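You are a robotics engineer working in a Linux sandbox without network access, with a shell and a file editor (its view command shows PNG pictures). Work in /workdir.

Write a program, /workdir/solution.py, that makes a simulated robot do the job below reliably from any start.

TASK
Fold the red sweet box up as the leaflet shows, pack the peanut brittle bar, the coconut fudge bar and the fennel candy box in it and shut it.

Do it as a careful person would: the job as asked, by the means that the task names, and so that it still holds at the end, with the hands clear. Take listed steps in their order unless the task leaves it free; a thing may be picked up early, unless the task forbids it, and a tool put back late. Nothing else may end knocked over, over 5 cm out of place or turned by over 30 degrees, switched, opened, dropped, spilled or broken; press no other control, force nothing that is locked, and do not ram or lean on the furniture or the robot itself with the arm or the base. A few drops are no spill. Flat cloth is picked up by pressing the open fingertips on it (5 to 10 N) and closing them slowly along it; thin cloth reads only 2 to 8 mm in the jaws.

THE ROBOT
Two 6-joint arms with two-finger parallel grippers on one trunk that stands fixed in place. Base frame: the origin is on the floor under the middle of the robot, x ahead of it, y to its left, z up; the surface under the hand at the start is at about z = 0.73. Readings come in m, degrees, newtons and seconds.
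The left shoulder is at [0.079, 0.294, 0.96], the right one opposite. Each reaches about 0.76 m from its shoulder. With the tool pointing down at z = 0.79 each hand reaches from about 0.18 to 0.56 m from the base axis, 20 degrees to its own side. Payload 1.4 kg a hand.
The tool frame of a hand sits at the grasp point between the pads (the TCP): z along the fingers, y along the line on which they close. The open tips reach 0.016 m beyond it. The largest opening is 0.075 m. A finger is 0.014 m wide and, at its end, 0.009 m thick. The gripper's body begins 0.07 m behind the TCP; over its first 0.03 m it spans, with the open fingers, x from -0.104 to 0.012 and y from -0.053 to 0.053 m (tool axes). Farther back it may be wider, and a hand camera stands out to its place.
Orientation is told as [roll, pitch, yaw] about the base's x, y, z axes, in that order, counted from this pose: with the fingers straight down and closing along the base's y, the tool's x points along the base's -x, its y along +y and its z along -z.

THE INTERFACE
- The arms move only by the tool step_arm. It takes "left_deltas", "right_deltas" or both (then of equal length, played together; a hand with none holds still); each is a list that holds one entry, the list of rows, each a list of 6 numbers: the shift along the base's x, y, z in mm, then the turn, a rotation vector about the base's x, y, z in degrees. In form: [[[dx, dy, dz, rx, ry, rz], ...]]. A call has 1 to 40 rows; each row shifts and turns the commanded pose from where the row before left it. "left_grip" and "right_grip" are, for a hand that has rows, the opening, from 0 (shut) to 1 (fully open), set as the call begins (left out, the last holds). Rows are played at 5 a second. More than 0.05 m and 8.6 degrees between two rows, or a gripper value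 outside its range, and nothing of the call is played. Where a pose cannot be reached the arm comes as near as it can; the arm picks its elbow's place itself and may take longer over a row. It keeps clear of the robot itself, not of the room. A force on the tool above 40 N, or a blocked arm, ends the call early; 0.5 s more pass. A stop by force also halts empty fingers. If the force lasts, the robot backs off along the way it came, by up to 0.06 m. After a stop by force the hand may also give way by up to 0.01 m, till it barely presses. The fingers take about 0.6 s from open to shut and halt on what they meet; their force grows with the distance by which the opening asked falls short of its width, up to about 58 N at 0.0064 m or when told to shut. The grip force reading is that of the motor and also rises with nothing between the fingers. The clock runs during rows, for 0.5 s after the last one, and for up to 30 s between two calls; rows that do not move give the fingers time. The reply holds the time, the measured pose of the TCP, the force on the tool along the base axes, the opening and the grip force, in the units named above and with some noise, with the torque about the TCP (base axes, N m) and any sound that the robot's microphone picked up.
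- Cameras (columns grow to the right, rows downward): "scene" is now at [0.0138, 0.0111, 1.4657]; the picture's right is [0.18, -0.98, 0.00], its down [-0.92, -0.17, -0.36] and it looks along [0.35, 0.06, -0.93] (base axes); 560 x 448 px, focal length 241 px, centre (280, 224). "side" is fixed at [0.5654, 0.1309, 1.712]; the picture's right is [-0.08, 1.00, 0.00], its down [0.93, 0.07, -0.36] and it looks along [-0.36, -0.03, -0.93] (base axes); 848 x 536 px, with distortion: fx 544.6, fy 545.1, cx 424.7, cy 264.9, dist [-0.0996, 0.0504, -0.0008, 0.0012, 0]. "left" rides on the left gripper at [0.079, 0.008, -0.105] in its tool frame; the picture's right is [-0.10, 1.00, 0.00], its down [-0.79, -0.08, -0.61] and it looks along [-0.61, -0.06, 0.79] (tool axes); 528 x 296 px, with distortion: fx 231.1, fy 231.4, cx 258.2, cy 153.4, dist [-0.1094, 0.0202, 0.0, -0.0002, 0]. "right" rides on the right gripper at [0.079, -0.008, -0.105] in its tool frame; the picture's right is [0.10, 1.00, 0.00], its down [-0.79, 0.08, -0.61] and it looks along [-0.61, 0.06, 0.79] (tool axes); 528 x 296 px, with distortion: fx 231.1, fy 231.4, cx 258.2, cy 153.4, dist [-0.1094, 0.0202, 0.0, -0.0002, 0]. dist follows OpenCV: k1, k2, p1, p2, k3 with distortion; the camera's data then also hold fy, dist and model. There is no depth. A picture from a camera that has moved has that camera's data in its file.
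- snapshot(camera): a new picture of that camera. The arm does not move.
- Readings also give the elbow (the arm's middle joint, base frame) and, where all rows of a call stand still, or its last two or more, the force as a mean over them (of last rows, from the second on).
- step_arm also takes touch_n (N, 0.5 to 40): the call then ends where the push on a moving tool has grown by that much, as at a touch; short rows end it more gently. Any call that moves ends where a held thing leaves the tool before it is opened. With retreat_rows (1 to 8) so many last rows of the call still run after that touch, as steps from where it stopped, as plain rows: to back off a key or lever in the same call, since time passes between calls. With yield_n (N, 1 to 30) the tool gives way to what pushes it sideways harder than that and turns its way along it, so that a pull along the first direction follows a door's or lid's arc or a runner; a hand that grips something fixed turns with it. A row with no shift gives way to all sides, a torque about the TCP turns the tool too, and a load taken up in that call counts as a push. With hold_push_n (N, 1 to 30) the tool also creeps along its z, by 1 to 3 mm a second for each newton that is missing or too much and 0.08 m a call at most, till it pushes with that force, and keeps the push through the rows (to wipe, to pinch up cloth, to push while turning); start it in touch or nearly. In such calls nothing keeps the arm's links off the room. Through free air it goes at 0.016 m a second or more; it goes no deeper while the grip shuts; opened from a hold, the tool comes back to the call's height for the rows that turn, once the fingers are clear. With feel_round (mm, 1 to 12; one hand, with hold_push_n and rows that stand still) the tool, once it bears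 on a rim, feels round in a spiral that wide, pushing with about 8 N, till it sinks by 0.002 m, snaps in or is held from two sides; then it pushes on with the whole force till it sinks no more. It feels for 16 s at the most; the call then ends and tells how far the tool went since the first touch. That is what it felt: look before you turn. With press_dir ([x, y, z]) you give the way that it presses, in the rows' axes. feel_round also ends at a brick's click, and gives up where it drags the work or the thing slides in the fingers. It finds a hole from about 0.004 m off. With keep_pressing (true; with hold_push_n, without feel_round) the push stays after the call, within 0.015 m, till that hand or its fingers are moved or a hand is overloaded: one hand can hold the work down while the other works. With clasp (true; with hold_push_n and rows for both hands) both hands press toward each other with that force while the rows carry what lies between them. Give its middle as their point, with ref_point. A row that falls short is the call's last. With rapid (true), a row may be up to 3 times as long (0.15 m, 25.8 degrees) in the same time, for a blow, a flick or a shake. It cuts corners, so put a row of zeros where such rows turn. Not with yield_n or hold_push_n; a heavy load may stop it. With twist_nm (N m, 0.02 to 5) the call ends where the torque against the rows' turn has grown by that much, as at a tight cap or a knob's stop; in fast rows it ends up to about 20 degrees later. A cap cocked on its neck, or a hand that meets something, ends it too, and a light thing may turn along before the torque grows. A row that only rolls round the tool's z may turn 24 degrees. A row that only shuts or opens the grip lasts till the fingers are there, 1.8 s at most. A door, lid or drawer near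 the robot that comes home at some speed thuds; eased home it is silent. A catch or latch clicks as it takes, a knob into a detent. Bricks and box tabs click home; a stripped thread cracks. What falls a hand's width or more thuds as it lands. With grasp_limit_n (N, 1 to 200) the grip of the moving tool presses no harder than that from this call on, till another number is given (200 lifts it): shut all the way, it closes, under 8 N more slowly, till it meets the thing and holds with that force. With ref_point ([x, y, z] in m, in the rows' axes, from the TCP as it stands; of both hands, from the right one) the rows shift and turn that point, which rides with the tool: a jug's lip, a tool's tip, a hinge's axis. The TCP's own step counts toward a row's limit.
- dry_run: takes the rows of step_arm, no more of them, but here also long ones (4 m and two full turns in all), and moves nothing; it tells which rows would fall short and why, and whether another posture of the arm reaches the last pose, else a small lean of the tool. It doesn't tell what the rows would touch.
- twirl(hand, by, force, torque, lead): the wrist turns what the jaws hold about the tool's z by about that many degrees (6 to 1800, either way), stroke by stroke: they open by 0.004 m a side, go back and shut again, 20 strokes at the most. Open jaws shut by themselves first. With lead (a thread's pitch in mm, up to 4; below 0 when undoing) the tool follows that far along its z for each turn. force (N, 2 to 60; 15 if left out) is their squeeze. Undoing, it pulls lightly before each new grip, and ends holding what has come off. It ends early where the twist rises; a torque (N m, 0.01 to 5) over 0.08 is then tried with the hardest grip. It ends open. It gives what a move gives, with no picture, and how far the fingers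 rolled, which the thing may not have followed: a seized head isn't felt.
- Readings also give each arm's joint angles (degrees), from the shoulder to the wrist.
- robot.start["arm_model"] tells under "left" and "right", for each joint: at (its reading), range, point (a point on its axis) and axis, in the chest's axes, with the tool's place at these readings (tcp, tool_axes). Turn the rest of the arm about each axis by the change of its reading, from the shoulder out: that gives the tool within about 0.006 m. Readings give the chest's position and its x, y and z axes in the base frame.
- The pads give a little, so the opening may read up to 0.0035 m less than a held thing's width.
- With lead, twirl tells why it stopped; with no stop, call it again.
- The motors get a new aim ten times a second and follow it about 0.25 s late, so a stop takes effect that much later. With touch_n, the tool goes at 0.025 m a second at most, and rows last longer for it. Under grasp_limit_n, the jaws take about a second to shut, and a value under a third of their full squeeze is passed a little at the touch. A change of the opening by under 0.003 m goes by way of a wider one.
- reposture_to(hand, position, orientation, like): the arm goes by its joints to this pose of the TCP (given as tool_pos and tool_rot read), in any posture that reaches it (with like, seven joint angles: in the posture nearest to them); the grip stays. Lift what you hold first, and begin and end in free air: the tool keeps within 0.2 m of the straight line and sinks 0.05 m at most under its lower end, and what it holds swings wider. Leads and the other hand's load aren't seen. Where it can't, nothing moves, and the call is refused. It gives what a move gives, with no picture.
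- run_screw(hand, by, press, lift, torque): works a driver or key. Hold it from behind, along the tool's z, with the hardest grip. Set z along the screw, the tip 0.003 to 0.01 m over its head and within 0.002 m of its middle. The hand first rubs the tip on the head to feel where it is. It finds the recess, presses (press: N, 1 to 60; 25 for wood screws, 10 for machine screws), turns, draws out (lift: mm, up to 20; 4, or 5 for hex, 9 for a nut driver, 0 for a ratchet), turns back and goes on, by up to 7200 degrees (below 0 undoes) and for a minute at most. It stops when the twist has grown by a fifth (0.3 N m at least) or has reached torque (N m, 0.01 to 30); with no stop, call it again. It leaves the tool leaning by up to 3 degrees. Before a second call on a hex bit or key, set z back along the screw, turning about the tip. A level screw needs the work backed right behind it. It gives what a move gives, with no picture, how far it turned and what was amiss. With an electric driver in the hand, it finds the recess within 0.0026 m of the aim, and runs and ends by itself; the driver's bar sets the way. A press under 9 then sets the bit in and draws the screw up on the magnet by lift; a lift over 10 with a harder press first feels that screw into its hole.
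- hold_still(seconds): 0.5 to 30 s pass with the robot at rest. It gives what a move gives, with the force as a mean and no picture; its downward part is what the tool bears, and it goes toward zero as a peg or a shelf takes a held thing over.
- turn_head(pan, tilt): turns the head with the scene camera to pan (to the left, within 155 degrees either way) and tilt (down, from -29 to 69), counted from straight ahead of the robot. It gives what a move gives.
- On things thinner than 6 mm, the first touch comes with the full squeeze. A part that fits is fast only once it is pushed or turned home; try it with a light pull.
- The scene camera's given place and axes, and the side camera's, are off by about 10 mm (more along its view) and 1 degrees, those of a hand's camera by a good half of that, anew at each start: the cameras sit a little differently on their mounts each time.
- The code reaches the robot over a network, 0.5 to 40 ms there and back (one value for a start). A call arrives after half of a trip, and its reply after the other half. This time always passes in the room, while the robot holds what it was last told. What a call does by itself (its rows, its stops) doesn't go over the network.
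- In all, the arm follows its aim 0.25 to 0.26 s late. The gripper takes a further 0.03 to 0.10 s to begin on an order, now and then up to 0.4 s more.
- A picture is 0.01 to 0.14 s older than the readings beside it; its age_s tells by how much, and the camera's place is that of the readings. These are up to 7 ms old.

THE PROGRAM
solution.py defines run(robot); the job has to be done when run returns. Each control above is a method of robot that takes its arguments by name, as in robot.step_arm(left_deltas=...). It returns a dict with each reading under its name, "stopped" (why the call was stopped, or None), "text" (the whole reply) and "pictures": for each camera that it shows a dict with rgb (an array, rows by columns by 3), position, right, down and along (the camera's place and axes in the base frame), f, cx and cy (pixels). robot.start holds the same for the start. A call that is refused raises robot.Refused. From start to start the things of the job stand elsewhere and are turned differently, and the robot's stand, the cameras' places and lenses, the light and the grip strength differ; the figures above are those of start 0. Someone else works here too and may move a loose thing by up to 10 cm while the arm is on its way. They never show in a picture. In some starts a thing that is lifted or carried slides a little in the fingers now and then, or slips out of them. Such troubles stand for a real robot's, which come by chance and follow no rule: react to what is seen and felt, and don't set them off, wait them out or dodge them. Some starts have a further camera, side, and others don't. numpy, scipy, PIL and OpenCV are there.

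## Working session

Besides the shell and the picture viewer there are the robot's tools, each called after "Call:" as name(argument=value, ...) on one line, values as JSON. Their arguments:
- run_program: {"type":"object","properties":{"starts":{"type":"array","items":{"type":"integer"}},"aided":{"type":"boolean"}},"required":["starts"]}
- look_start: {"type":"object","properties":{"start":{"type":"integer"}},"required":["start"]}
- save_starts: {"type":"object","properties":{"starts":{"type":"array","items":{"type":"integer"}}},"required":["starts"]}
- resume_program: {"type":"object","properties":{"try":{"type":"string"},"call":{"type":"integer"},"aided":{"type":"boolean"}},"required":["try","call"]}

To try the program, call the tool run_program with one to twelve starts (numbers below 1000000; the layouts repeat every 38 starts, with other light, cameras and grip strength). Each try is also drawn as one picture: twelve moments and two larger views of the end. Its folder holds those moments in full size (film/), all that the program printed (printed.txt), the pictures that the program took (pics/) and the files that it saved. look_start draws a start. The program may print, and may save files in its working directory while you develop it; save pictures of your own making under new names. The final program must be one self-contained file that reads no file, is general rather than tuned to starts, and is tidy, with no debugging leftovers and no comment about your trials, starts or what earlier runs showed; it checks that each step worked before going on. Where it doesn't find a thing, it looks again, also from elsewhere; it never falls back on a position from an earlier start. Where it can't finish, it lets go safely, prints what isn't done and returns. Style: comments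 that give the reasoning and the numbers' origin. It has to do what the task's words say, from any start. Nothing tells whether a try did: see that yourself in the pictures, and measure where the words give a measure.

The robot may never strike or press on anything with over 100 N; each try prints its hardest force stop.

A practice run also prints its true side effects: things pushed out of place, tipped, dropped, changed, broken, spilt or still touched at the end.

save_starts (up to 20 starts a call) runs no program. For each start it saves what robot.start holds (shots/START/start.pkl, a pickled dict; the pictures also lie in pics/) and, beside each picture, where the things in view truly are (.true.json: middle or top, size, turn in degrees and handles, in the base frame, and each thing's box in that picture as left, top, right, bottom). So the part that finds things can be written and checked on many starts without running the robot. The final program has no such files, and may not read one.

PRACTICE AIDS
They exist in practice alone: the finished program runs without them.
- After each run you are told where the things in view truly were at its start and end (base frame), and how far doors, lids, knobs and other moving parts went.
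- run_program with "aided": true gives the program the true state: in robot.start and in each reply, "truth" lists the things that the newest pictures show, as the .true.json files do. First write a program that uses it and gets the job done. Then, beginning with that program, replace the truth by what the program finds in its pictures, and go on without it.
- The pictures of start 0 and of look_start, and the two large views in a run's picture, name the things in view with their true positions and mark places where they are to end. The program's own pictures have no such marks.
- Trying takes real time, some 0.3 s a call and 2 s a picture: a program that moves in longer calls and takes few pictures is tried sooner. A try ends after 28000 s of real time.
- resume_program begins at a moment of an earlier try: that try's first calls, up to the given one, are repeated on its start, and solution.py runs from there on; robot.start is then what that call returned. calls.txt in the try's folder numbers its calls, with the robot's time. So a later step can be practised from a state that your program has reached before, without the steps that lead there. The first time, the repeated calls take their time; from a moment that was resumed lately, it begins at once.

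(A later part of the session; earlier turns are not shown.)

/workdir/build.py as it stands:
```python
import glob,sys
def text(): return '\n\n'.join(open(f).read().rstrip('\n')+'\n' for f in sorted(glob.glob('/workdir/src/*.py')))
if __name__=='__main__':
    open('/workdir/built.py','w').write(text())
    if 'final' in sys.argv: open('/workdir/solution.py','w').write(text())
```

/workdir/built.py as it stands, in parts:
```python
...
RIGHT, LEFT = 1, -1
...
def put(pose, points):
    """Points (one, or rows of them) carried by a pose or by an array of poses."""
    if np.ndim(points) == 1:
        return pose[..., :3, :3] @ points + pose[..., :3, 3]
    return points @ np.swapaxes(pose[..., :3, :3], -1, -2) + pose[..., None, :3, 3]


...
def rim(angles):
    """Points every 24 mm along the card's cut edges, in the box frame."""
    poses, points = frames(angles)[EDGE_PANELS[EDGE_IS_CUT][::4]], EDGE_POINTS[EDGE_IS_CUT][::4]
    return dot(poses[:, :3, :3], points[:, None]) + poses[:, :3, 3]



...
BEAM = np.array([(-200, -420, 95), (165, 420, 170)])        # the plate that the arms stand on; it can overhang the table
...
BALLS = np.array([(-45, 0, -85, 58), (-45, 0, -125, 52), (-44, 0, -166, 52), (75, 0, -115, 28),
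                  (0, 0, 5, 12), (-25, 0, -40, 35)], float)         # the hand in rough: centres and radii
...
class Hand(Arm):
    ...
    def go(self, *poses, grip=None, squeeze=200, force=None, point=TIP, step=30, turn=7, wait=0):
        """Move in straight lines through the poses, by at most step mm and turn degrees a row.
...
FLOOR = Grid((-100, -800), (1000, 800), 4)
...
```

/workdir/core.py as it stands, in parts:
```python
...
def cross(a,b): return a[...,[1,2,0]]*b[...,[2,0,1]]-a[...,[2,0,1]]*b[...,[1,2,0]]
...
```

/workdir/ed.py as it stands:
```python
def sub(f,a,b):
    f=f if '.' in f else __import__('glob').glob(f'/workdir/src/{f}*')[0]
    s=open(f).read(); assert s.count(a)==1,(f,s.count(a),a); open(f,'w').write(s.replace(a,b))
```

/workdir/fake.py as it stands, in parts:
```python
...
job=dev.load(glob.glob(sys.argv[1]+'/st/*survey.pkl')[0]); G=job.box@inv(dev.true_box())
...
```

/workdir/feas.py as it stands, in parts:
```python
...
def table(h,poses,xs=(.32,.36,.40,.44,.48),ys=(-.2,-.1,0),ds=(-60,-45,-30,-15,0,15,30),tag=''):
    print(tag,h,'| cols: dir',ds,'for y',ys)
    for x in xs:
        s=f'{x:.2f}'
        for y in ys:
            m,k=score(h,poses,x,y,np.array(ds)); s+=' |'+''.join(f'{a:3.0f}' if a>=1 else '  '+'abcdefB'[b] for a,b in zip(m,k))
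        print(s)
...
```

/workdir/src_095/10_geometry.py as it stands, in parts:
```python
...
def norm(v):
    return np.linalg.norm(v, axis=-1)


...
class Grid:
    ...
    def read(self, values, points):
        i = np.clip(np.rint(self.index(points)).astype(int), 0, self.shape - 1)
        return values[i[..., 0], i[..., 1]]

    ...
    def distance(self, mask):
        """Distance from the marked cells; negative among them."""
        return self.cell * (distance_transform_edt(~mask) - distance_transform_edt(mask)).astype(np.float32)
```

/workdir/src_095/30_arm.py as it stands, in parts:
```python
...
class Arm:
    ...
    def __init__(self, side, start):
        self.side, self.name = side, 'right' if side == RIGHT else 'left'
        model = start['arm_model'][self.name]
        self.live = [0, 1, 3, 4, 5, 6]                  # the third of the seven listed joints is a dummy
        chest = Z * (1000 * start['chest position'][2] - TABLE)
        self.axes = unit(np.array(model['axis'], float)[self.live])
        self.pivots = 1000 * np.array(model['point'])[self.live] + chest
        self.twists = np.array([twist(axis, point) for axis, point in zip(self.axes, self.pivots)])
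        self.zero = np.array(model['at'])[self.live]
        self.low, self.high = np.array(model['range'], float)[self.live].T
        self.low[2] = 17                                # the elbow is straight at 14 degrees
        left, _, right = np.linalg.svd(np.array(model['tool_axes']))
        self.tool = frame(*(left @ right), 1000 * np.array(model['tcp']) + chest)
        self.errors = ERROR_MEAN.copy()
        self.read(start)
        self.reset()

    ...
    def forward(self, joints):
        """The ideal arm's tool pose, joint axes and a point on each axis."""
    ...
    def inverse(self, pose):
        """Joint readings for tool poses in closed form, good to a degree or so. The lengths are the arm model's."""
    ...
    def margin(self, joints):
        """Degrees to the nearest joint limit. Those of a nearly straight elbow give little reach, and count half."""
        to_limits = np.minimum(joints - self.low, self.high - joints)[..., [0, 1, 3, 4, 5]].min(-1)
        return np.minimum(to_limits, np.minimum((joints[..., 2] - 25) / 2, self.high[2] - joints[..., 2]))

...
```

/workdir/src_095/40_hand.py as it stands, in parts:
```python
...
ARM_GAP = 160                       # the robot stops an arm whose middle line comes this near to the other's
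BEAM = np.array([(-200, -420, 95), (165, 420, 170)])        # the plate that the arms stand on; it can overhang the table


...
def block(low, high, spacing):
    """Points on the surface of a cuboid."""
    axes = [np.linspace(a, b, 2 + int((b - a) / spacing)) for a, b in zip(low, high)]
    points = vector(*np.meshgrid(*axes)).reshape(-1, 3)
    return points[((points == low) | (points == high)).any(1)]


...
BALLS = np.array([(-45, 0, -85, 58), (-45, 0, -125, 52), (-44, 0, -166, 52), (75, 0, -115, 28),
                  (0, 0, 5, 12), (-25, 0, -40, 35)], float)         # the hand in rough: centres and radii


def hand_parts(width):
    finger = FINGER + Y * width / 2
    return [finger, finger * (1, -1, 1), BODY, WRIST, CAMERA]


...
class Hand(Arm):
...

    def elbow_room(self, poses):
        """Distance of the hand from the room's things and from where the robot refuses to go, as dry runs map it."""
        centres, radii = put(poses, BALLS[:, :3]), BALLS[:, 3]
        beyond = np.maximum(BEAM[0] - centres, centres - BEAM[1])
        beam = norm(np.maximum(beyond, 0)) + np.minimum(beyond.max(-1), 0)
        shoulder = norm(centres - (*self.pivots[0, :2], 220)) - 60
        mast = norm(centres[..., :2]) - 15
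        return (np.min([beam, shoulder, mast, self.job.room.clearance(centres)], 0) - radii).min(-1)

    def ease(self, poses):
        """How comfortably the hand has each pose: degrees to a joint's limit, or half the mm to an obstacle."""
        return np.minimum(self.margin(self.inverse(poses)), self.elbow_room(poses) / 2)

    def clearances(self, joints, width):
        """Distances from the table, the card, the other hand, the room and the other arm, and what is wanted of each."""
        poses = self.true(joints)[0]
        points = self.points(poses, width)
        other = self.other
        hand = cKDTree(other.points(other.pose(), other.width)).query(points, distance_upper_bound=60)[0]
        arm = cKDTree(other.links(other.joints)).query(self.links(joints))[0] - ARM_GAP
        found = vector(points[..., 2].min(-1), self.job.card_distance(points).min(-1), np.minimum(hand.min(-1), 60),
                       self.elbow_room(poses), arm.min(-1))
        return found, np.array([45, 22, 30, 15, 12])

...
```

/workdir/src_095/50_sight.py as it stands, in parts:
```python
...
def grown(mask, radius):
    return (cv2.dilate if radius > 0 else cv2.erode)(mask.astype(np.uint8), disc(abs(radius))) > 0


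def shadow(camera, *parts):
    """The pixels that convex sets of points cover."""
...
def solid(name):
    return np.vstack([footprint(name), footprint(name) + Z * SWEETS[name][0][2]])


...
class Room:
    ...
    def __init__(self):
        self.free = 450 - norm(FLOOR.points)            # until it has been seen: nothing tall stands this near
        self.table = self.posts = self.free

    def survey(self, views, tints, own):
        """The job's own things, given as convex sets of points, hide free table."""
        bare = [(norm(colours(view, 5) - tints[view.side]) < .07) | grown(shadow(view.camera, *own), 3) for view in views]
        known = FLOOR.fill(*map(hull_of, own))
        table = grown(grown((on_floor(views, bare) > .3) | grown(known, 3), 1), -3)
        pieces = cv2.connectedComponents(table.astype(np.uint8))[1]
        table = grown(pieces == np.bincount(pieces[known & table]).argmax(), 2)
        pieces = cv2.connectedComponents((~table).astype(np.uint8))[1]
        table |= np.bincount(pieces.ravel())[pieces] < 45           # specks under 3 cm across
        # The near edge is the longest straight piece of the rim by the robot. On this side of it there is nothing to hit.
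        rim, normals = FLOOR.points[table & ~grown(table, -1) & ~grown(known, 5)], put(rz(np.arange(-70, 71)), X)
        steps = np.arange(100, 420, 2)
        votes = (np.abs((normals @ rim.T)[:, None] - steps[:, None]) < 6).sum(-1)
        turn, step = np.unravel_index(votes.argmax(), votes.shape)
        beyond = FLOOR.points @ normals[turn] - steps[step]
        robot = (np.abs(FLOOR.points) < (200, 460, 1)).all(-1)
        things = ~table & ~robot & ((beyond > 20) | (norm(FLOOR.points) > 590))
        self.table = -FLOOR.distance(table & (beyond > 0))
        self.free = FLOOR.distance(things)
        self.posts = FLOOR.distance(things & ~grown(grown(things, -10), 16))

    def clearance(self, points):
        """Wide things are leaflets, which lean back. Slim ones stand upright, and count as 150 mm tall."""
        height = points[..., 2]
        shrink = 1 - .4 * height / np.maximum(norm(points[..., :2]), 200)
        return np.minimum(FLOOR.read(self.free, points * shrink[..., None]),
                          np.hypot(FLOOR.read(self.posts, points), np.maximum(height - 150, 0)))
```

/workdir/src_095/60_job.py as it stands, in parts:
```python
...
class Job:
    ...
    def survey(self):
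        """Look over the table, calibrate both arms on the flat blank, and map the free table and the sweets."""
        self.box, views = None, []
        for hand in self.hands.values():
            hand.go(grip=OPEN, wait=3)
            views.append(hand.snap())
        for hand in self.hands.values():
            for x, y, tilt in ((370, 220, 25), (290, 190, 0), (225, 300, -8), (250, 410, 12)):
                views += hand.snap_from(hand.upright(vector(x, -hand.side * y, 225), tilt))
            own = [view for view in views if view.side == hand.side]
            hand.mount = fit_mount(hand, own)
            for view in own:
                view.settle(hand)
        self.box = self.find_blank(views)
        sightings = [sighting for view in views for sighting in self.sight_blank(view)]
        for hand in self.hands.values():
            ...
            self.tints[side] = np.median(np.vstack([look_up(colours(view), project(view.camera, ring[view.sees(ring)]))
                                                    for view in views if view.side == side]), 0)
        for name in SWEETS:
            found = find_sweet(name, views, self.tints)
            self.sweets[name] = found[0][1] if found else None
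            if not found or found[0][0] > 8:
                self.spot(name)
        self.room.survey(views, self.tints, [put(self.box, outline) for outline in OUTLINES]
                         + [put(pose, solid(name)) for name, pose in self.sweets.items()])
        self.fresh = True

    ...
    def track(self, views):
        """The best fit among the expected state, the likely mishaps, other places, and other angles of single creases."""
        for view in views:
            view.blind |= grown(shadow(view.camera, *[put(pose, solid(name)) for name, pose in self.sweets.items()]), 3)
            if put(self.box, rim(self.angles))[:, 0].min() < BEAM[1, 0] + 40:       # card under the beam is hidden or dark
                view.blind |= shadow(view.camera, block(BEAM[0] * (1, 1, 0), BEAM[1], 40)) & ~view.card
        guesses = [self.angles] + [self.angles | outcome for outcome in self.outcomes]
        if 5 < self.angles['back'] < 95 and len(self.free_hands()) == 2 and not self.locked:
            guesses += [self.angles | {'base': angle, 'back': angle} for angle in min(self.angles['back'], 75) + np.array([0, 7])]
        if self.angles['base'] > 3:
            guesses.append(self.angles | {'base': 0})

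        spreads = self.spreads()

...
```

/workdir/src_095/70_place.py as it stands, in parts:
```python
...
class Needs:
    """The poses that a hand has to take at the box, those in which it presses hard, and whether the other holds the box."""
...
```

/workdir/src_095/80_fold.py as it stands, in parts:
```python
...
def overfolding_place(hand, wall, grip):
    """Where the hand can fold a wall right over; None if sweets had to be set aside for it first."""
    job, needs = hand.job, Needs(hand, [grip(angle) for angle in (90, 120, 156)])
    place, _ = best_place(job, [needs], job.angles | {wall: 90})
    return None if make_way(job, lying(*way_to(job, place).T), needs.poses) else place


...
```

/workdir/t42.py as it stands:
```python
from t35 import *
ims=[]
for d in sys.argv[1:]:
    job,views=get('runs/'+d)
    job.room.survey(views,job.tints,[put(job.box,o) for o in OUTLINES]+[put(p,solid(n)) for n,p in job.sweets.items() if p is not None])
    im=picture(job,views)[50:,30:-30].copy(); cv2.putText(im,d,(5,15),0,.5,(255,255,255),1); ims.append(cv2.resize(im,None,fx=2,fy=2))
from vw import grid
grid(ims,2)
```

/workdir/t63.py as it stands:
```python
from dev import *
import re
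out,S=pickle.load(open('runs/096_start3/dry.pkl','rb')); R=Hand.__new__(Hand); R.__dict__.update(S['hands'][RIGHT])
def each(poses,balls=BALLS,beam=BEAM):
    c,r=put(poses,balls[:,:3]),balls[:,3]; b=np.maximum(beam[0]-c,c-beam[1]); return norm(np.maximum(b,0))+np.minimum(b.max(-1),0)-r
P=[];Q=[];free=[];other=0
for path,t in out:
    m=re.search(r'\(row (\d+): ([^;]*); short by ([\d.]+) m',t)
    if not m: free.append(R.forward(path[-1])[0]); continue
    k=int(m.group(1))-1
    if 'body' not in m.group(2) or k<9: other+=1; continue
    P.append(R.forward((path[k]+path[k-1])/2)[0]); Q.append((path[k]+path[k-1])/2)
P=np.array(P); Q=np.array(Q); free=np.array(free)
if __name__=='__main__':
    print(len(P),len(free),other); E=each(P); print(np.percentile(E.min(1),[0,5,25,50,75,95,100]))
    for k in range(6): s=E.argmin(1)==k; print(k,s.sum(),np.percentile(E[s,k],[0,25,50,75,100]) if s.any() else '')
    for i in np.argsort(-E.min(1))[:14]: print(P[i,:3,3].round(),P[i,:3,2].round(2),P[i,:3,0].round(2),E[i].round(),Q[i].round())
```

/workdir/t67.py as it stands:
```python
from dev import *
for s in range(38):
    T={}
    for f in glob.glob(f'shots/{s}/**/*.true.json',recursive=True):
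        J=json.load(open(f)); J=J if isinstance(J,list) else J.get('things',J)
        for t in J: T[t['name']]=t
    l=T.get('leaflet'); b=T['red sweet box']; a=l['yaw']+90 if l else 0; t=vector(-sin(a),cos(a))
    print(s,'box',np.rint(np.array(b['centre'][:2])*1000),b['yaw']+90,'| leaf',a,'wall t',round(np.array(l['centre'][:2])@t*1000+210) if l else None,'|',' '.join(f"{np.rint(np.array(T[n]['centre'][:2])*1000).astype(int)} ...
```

```bash
cd /workdir; cat fake.py; python3 t67.py
```

```text
"""Kinematic smoke test: python3 fake.py survey_dir [x y dir]"""
import sys; sys.path.insert(0,'/workdir')
import built as B, pickle, glob, time, collections
from built import *
import dev
from dev import hook,D
D.verbose=False; dev.log=lambda *a:None; B.print=print; dev.save=lambda *a:None
np.set_printoptions(precision=0,suppress=True,linewidth=200)
job=dev.load(glob.glob(sys.argv[1]+'/st/*survey.pkl')[0]); G=job.box@inv(dev.true_box())
job.outcomes=[]; job.swept=FLOOR.fill(); job.moves=[]; job.awkward=[]; job.clicks=0; job.done=[]; job.fresh=True; job.locked=[]; job.packed=[]
for n in SWEETS:
    if job.sweets[n] is None: job.sweets[n]=G@dev.true_sweet(n)
if len(sys.argv)>4: x,y,d=map(float,sys.argv[2:5]); job.box=lying(x,y,d-90)
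v=pickle.load(open(sorted(glob.glob(sys.argv[1]+'/views/*.pkl'))[0],'rb'))
for h in job.hands.values(): h.low[2]=17; h.holding=None; h.listed=[0]*7; h.blind=v.border|shadow(h.mount,*hand_parts(OPEN)[:3])
import t35
_,views=t35.get(sys.argv[1]); job.room.survey(views,job.tints,[put(G@dev.true_box(),o) for o in OUTLINES]+[put(p,solid(n)) for n,p in job.sweets.items()])
if '088' in sys.argv[1]:
    job.room.free=np.maximum(job.room.free,FLOOR.distance(~FLOOR.fill(vector([150,620,620,150],[-300,-300,480,480],0))) if 0 else -FLOOR.distance(FLOOR.fill(vector([0,560,560,0],[-300,-300,480,480],0)))); job.room.table=np.maximum(job.room.table,-FLOOR.distance(FLOOR.fill(vector([170,560,560,170],[-300,-300,480,480],0))))
class S: t=0; pics=0; worst=collections.defaultdict(lambda:np.full(6,99.))
def who():
    f=sys._getframe(2); names=[]
    while f: names.append(f.f_code.co_name); f=f.f_back
    return [n for n in names if n not in ('move','go','_','<lambda>','call','approach','bend','<module>','persist')]
def call(job,control,**k):
    if control=='hold_still': S.t+=k['seconds']
    if control=='step_arm':
        for h in job.hands.values():
            if h.name+'_deltas' in k:
                S.t+=.5+.2*len(k[h.name+'_deltas'][0]); h.joints=h.planned; h.reported=h.forward(h.joints)[0]; w=who()
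                if h.name+'_grip' in k:
                    h.width=75*k[h.name+'_grip']
                    if h.width==0: h.width={'play':66,'shut_jaws':2.3,'hold':2.3,'transfer':42,'press_tabs':9}.get(w[0],0)
                c=h.clearances(h.joints[None],h.width)[0][0]; key=w[0]+' '+h.name[0]; S.worst[key]=(c[3]<-5 and print('        tight',key,put(h.aim,TIP),place_of(job.box)) or 0)+np.minimum(S.worst[key],np.r_[c,h.margin(h.joints)])
    if who()[0]=='press_tabs': job.clicks=2*len(job.locked)+2
    return {'stopped':None,'text':'','heard':'click'}
Job.call=call
def snap(h): S.pics+=1; return None
Hand.snap=snap
class F: pass
def track(job,views): f=F(); f.box=job.box; f.angles=job.angles; f.sound=True; f.doubt=np.zeros(23); return f
Job.track=track
Job.spot=lambda job,name: job.look_at(job.sweets[name][:3,3],job.free_hands())
B.find_sweet=lambda *a:[]
@hook(Job,'expect')
def _(old,job,a,*b):
    if a.get('back')==13: a['back']=20
    if 92 in a.values(): a['back']=72
    old(job,a,*b)
def traced(name):
    f=getattr(B,name)
    def g(*a,**k):
        r=f(*a,**k)
        if name=='best_place': print('      place',r[0]+(0,0,90),r[1].hand.name,rate(job,r[0][None],r[1],*a[2:]).round(1))
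        if name=='shove': print('      shoved to',place_of(job.box)+(0,0,90))
        if name=='transfer': print('      moved',a[1],place_of(a[3]))
        return r
    setattr(B,name,g)
for n in ('best_place','shove','transfer'): traced(n)
import traceback
@hook(Job,'recover')
def _(old,job):
    print('   at',[f'{f.name}:{f.lineno}' for f in traceback.extract_tb(sys.exc_info()[2])][1:]); S.t+=0; S.bad=getattr(S,'bad',0)+1
    if S.bad>1: sys.exit()
    old(job)
for what,*rest in stages(job):
    t=time.process_time(); ok=persist(job,*rest); print(what,ok,'sim',round(S.t),'pics',S.pics,'cpu',round(time.process_time()-t,1))
    if not ok: break
if '-w' in sys.argv:
    for k,v in S.worst.items(): print(k,v)
0 box [ 247. -122.] -10.0 | leaf 2.0 wall t 456 | [206 163]96 [420 113]124 [379 225]109
1 box [456. -69.] 14.0 | leaf 0 wall t None | [261 199]75 [339 389]79 [439 285]40
2 box [505. -52.] 249.0 | leaf 0 wall t None | [349 366]146 [272 193]66 [436 214]123
3 box [414. -85.] -4.0 | leaf 0 wall t None | [222 152]72 [377 342]91 [375 215]45
4 box [ 403. -138.] 1.0 | leaf 2.0 wall t 429 | [308 374]151 [289 129]59 [478 231]145
5 box [ 512. -105.] 232.0 | leaf 0 wall t None | [492 216]178 [337 238]80 [318 126]65
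6 box [ 402. -125.] -2.0 | leaf 0 wall t None | [309 160]79 [414 204]21 [538 208]126
7 box [ 343. -135.] -1.0 | leaf 0 wall t None | [203 191]33 [346 244]168 [417 146]170
8 box [ 321. -199.] 19.0 | leaf -3.0 wall t 468 | [262 305]60 [265 110]99 [393  89]148
9 box [312. -24.] -13.0 | leaf 0 wall t None | [349 370]1 [375 249]128 [477 155]179
10 box [ 431. -156.] -54.0 | leaf 0 wall t None | [542 280]39 [462 151]154 [372  57]179
11 box [453. -64.] -52.0 | leaf 0 wall t None | [550 183]100 [390 297]84 [354 189]141
12 box [436.  49.] -31.0 | leaf 0 wall t None | [407 450]22 [398 278]0 [527 331]124
13 box [ 435. -162.] -14.0 | leaf 0 wall t None | [354 420]77 [488 166]13 [345 150]67
14 box [ 410. -115.] 6.0 | leaf 0 wall t None | [358 211]171 [449 366]0 [485 216]179
15 box [ 394. -178.] -21.0 | leaf 0 wall t None | [336 118]120 [312 346]44 [424 242]156
16 box [456. 156.] 44.0 | leaf 43.0 wall t 366 | [291 381]9 [228 497]135 [454 404]89
17 box [ 245. -218.] -24.0 | leaf -1.0 wall t 479 | [264 109]169 [261 292]135 [369 167]80
18 box [ 356. -171.] -30.0 | leaf -6.0 wall t 526 | [268 302]75 [267 169]51 [382 156]67
19 box [317. -93.] -13.0 | leaf -5.0 wall t 526 | [324 267]98 [315 374]20 [460 127]134
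20 box [ 444. -146.] 3.0 | leaf 0.0 wall t 515 | [378 353]159 [240 274]48 [280  82]91
21 box [ 300. -134.] -13.0 | leaf 0 wall t None | [227 296]143 [391 133]146 [354 319]103
22 box [444. 160.] 30.0 | leaf 46.0 wall t 311 | [255 281]128 [234 476]177 [427 433]157
23 box [423. -38.] 230.0 | leaf 0 wall t None | [302 228]75 [418 206]40 [541 126]113
24 box [ 355. -199.] -9.0 | leaf 0 wall t None | [247 108]0 [408 137]66 [300 302]78
25 box [ 342. -135.] -8.0 | leaf 0.0 wall t 465 | [292 246]41 [424 168]126 [529 174]152
26 box [ 446. -172.] -27.0 | leaf 0 wall t None | [496 246]90 [623  54]17 [385  83]30
27 box [ 411. -138.] -19.0 | leaf 0 wall t None | [473 325]162 [377 281]93 [525 228]10
28 box [ 311. -212.] 235.0 | leaf 0 wall t None | [482  38]17 [561 132]156 [566 -27]131
29 box [ 422. -118.] -4.0 | leaf 0 wall t None | [376 279]91 [517 198]84 [589  71]132
30 box [ 321. -125.] -15.0 | leaf 0 wall t None | [390 217]142 [514 274]44 [498 118]114
31 box [ 321. -170.] -52.0 | leaf 0 wall t None | [ 554 -147]176 [441  83]27 [644  14]101
32 box [ 330. -122.] -28.0 | leaf 0 wall t None | [329 147]38 [455 272]69 [442 161]31
33 box [ 365. -169.] 0.0 | leaf 0 wall t None | [238 175]135 [355 248]115 [454 126]105
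34 box [ 357. -248.] -40.0 | leaf 0 wall t None | [554 152]41 [472   6]157 [643  44]167
35 box [ 249. -147.] 2.0 | leaf 0 wall t None | [268 307]127 [386 229]60 [346  90]38
36 box [ 453. -186.] -21.0 | leaf 0 wall t None | [400 227]3 [508 149]22 [574 288]82
37 box [399. -80.] 6.0 | leaf 0 wall t None | [466 299]29 [385 192]8 [536 144]111
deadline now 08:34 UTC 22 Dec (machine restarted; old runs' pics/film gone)
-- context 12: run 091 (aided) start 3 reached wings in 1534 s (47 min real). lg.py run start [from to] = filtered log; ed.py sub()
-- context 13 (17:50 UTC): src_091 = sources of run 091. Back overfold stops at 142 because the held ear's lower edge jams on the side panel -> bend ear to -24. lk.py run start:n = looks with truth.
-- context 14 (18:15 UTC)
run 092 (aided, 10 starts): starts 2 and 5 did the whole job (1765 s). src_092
```

```bash
cd /workdir; export OMP_NUM_THREADS=1; python3 build.py; python3 t42.py 095_start0 095_start4 095_start8 095_start22 095_start34 095_start7; cat vw.py
```

```text
"""vw.py run start n.. : hand views with the true box drawn"""
import sys,glob,dev
from dev import *
def draw(v,box,angles,im,col):
    P,A,N,_=visible_edges(v.camera,box@frames(angles))
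    for p in project(v.camera,P): cv2.circle(im,(int(p[0]*4),int(p[1]*4)),4,col,-1,cv2.LINE_AA,2)
def get(d,n): return pickle.load(open(f'{d}/views/{n:04d}.pkl','rb'))
def grid(ims,cols=2,out='v/a.png'):
    ims+= [0*ims[0]]*(-len(ims)%cols); cv2.imwrite(out,np.vstack([np.hstack(ims[i:i+cols]) for i in range(0,len(ims),cols)])[...,::-1])
if __name__=='__main__':
    d=f'runs/{int(sys.argv[1]):03d}_start{sys.argv[2]}'; ns=np.array(sorted(int(f[-8:-4]) for f in glob.glob(d+'/views/*'))); ims=[]
    for n in map(int,sys.argv[3:]):
        n=ns[np.abs(ns-n).argmin()]; v=get(d,n); im=v.rgb.copy(); cv2.putText(im,str(n),(5,20),0,.7,(255,255,0),2); ims.append(im)
    grid(ims)
```

View /workdir/v/a.png

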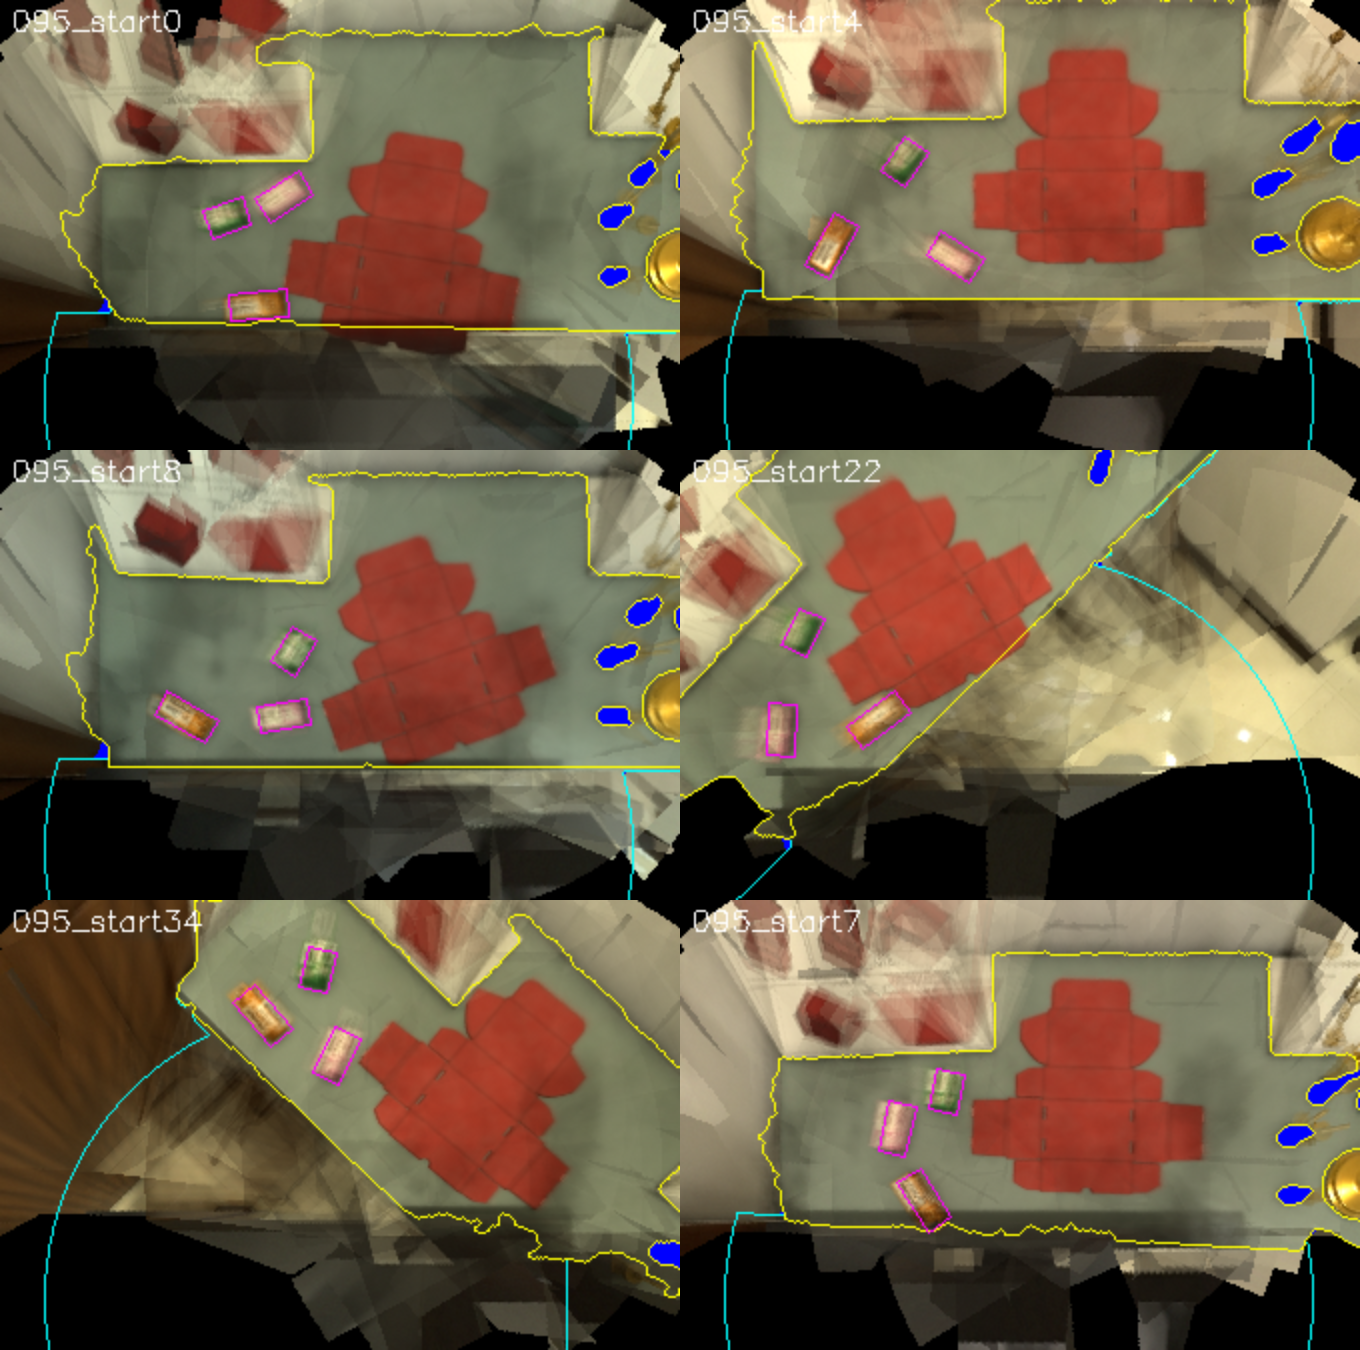

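```bash
cd /workdir; export OMP_NUM_THREADS=1; cat > e.py <<'EOF'
from ed import sub
sub('50','''        self.table = self.posts = self.free

''','''        self.table = self.posts = self.free
        self.ahead = X                                  # square to the table's near edge

''')
sub('50','''    def survey(self, views, tints, own):
        """The job's own things, given as convex sets of points, hide free table."""''','''    def survey(self, views, tints, own, shoulder):
        """The job's own things, given as convex sets of points, hide free table."""''')
sub('50','''        beyond = FLOOR.points @ normals[turn] - steps[step]
        robot = (np.abs(FLOOR.points) < (200, 460, 1)).all(-1)
        things = ~table & ~robot & ((beyond > 20) | (norm(FLOOR.points) > 590))
        self.table = -FLOOR.distance(table & (beyond > 0))
        self.free = FLOOR.distance(things)
        self.posts = FLOOR.distance(things & ~grown(grown(things, -10), 16))

    def clearance(self, points):
        """Wide things are leaflets, which lean back. Slim ones stand upright, and count as 150 mm tall."""
        height = points[..., 2]
        shrink = 1 - .4 * height / np.maximum(norm(points[..., :2]), 200)
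        return np.minimum(FLOOR.read(self.free, points * shrink[..., None]),
''','''        self.ahead = normals[turn]
        beyond, leftward = FLOOR.points @ self.ahead - steps[step], (FLOOR.points - shoulder) @ np.cross(Z, self.ahead)
        robot = (np.abs(FLOOR.points) < (200, 460, 1)).all(-1)
        things = ~table & ~robot & ((beyond > 20) | (norm(FLOOR.points) > 590))
        wide = grown(grown(things, -10), 16)
        self.posts = FLOOR.distance(things & ~wide)
        # The table's left end meets a wall. Parts of that look like table, so it is taken where it seems nearest.
        ends = [leftward[things & wide & (np.abs(beyond - line) < 4) & (leftward > 0)].min(initial=800)
                for line in range(30, 250, 10)]
        wall = leftward > max(np.percentile(ends, 15), 130)
        self.table = -FLOOR.distance(table & ~wall & (beyond > 0))
        self.free = FLOOR.distance(things | wall)

    def clearance(self, points):
        """Wide things ahead are leaflets, which lean back. Slim ones stand upright, and count as 150 mm tall."""
        height = points[..., 2]
        return np.minimum(FLOOR.read(self.free, points - .35 * height[..., None] * self.ahead),
''')
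sub('60','''                         + [put(pose, solid(name)) for name, pose in self.sweets.items()])
''','''                         + [put(pose, solid(name)) for name, pose in self.sweets.items()], self.hands[LEFT].pivots[0])
''')
sub('60','(250, 410, 12)','(250, 380, 12)')
sub('60','''            if put(self.box, rim(self.angles))[:, 0].min() < BEAM[1, 0] + 40:       # card under the beam is hidden or dark
                view.blind |= shadow(view.camera, block(BEAM[0] * (1, 1, 0), BEAM[1], 40)) & ~view.card''',
'''            if put(self.box, rim(self.angles))[:, 0].min() < BEAM[1, 0] + 60:       # card under the beam is hidden or dark
                view.blind |= shadow(view.camera, block(BEAM[0] * (1, 1, 0), BEAM[1] + (18, 0, 50), 40)) & ~view.card''')
sub('40','''BEAM = np.array([(-200, -420, 95), (165, 420, 170)])        # the plate that the arms stand on; it can overhang the table
''','''BEAM = np.array([(-200, -421, 73), (147, 421, 117)])        # the plate that the arms stand on; it can overhang the table
''')
sub('40','''                  (0, 0, 5, 12), (-25, 0, -40, 35)], float)         # the hand in rough: centres and radii
''','''                  (0, 0, 5, 12), (-25, 0, -40, 35)], float)         # the hand in rough: centres and radii
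# The robot refuses any command that brings one of these balls to the beam. They were mapped with dry runs.
GUARD = np.array([(x, y * side, z, radius) for x, y, z, radius in (
    (-5, 37, 4, 31), (-4.5, 44, -28, 31), (-4, 51, -59, 31), (-75, 41, -53, 42), (-71, 28, -104, 42), (-44, 0, -87, 46),
    (-48, 0, -135, 46), (-50, 0, -181, 46), (89, 0, -119, 27), (63, 0, -117, 27)) for side in {1, np.sign(-y) or 1}])
''')
sub('40','''    def elbow_room(self, poses):
        """Distance of the hand from the room's things and from where the robot refuses to go, as dry runs map it."""
        centres, radii = put(poses, BALLS[:, :3]), BALLS[:, 3]
        beyond = np.maximum(BEAM[0] - centres, centres - BEAM[1])
        beam = norm(np.maximum(beyond, 0)) + np.minimum(beyond.max(-1), 0)
        shoulder = norm(centres - (*self.pivots[0, :2], 220)) - 60
        mast = norm(centres[..., :2]) - 15
        return (np.min([beam, shoulder, mast, self.job.room.clearance(centres)], 0) - radii).min(-1)

    def ease(self, poses):
        """How comfortably the hand has each pose: degrees to a joint's limit, or half the mm to an obstacle."""
        return np.minimum(self.margin(self.inverse(poses)), self.elbow_room(poses) / 2)
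''','''    def elbow_room(self, poses, joints):
        """Distance of the hand and the forearm from the room's things and from where the robot refuses to go."""
        commands, _, points = self.forward(joints)
        forearm, centres, room = points[..., 2:4, :], put(poses, BALLS[:, :3]), self.job.room
        shoulder = norm(centres - (*self.pivots[0, :2], 220)) - 60
        mast = norm(centres[..., :2]) - 15
        gaps = [np.min([shoulder, mast, room.clearance(centres)], 0) - BALLS[:, 3],
                np.minimum(room.clearance(forearm), beam_distance(forearm)) - 45,
                beam_distance(put(commands, GUARD[:, :3])) - GUARD[:, 3]]
        return np.concatenate(gaps, -1).min(-1)

    def ease(self, poses):
        """How comfortably the hand has each pose: degrees to a joint's limit, or half the mm to an obstacle."""
        joints = self.inverse(poses)
        return np.minimum(self.margin(joints), self.elbow_room(poses, joints) / 2)
''')
sub('40','''                       self.elbow_room(poses), arm.min(-1))''','''                       self.elbow_room(poses, joints), arm.min(-1))''')
sub('40','''def hand_parts(width):''','''def beam_distance(points):
    beyond = np.maximum(BEAM[0] - points, points - BEAM[1])
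    return norm(np.maximum(beyond, 0)) + np.minimum(beyond.max(-1), 0)


def hand_parts(width):''')
sub('30','''        self.low[2] = 17                                # the elbow is straight at 14 degrees
''','''        self.low[2], self.high[2] = 17, 153             # the elbow is straight at 14 degrees, and meets the arm past 153
''')
sub('80','''Needs(hand, [grip(angle) for angle in (90, 120, 156)])''','''Needs(hand, [grip(angle) for angle in (90, 120, 156)], [grip(156)])''')
sub('t42.py','if p is not None])','if p is not None],job.hands[LEFT].pivots[0])')
sub('fake.py','for n,p in job.sweets.items()])','for n,p in job.sweets.items()],job.hands[LEFT].pivots[0])')
EOF
python3 e.py; python3 build.py; python3 - <<'EOF'
from t63 import *
print(R.low,R.high,GUARD.shape)
def g(P): return (beam_distance(put(P,GUARD[:,:3]))-GUARD[:,3]).min(-1)
j4=beam_distance(R.forward(Q)[2][:,2:4]).min(-1)-45
e=np.minimum(g(P),j4); print(np.percentile(e,[0,5,25,50,75,95,100])); print(np.percentile(g(free),[0,5,25]))
for i in np.argsort(-e)[:12]: print(P[i,:3,3].round(),e[i].round(),Q[i].round())
EOF
python3 t42.py 095_start0 095_start4 095_start8 095_start22 095_start34 092_start16
```

```text
[-148.  -88.   17.  -88.    2. -118.] [173. 118. 175.  88. 178. 118.] (15, 4)
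[-10.1  -5.4  -1.5   0.5   2.7  13.3  71.2]
[-3.5  0.4  8.1]
[ 283. -336.  232.] 71.0 [  6. -60. 158.  22. 109.  -8.]
[ 144. -177.  221.] 69.0 [  8. -26. 140.  76.  64.  72.]
[ 241. -252.  168.] 68.0 [  5. -37. 151.  39.  86.  24.]
[108. -13. 231.] 64.0 [ 98.  -3. 117.  48. 124.   8.]
[ 242. -308.  230.] 44.0 [ 55.  -4. 145.  77. 139. -73.]
[ 240. -307.  169.] 40.0 [-37. -33. 154.  39.  58.  23.]
[ 167. -290.  181.] 36.0 [ 30.  -3. 133.  84. 120.  95.]
[ 225. -265.  229.] 32.0 [-55. -23. 155.  69.  36.  55.]
[297. 121.  38.] 21.0 [  60.   48.  133.  -59.   73. -103.]
[ 394. -125.   10.] 18.0 [  51.   55.  139.  -54.  134. -106.]
[ 335. -361.   25.] 18.0 [ 22.  56. 157. -63. 144. -98.]
[ 167. -179.  197.] 15.0 [-14. -26. 156.  62.  46.  59.]
```

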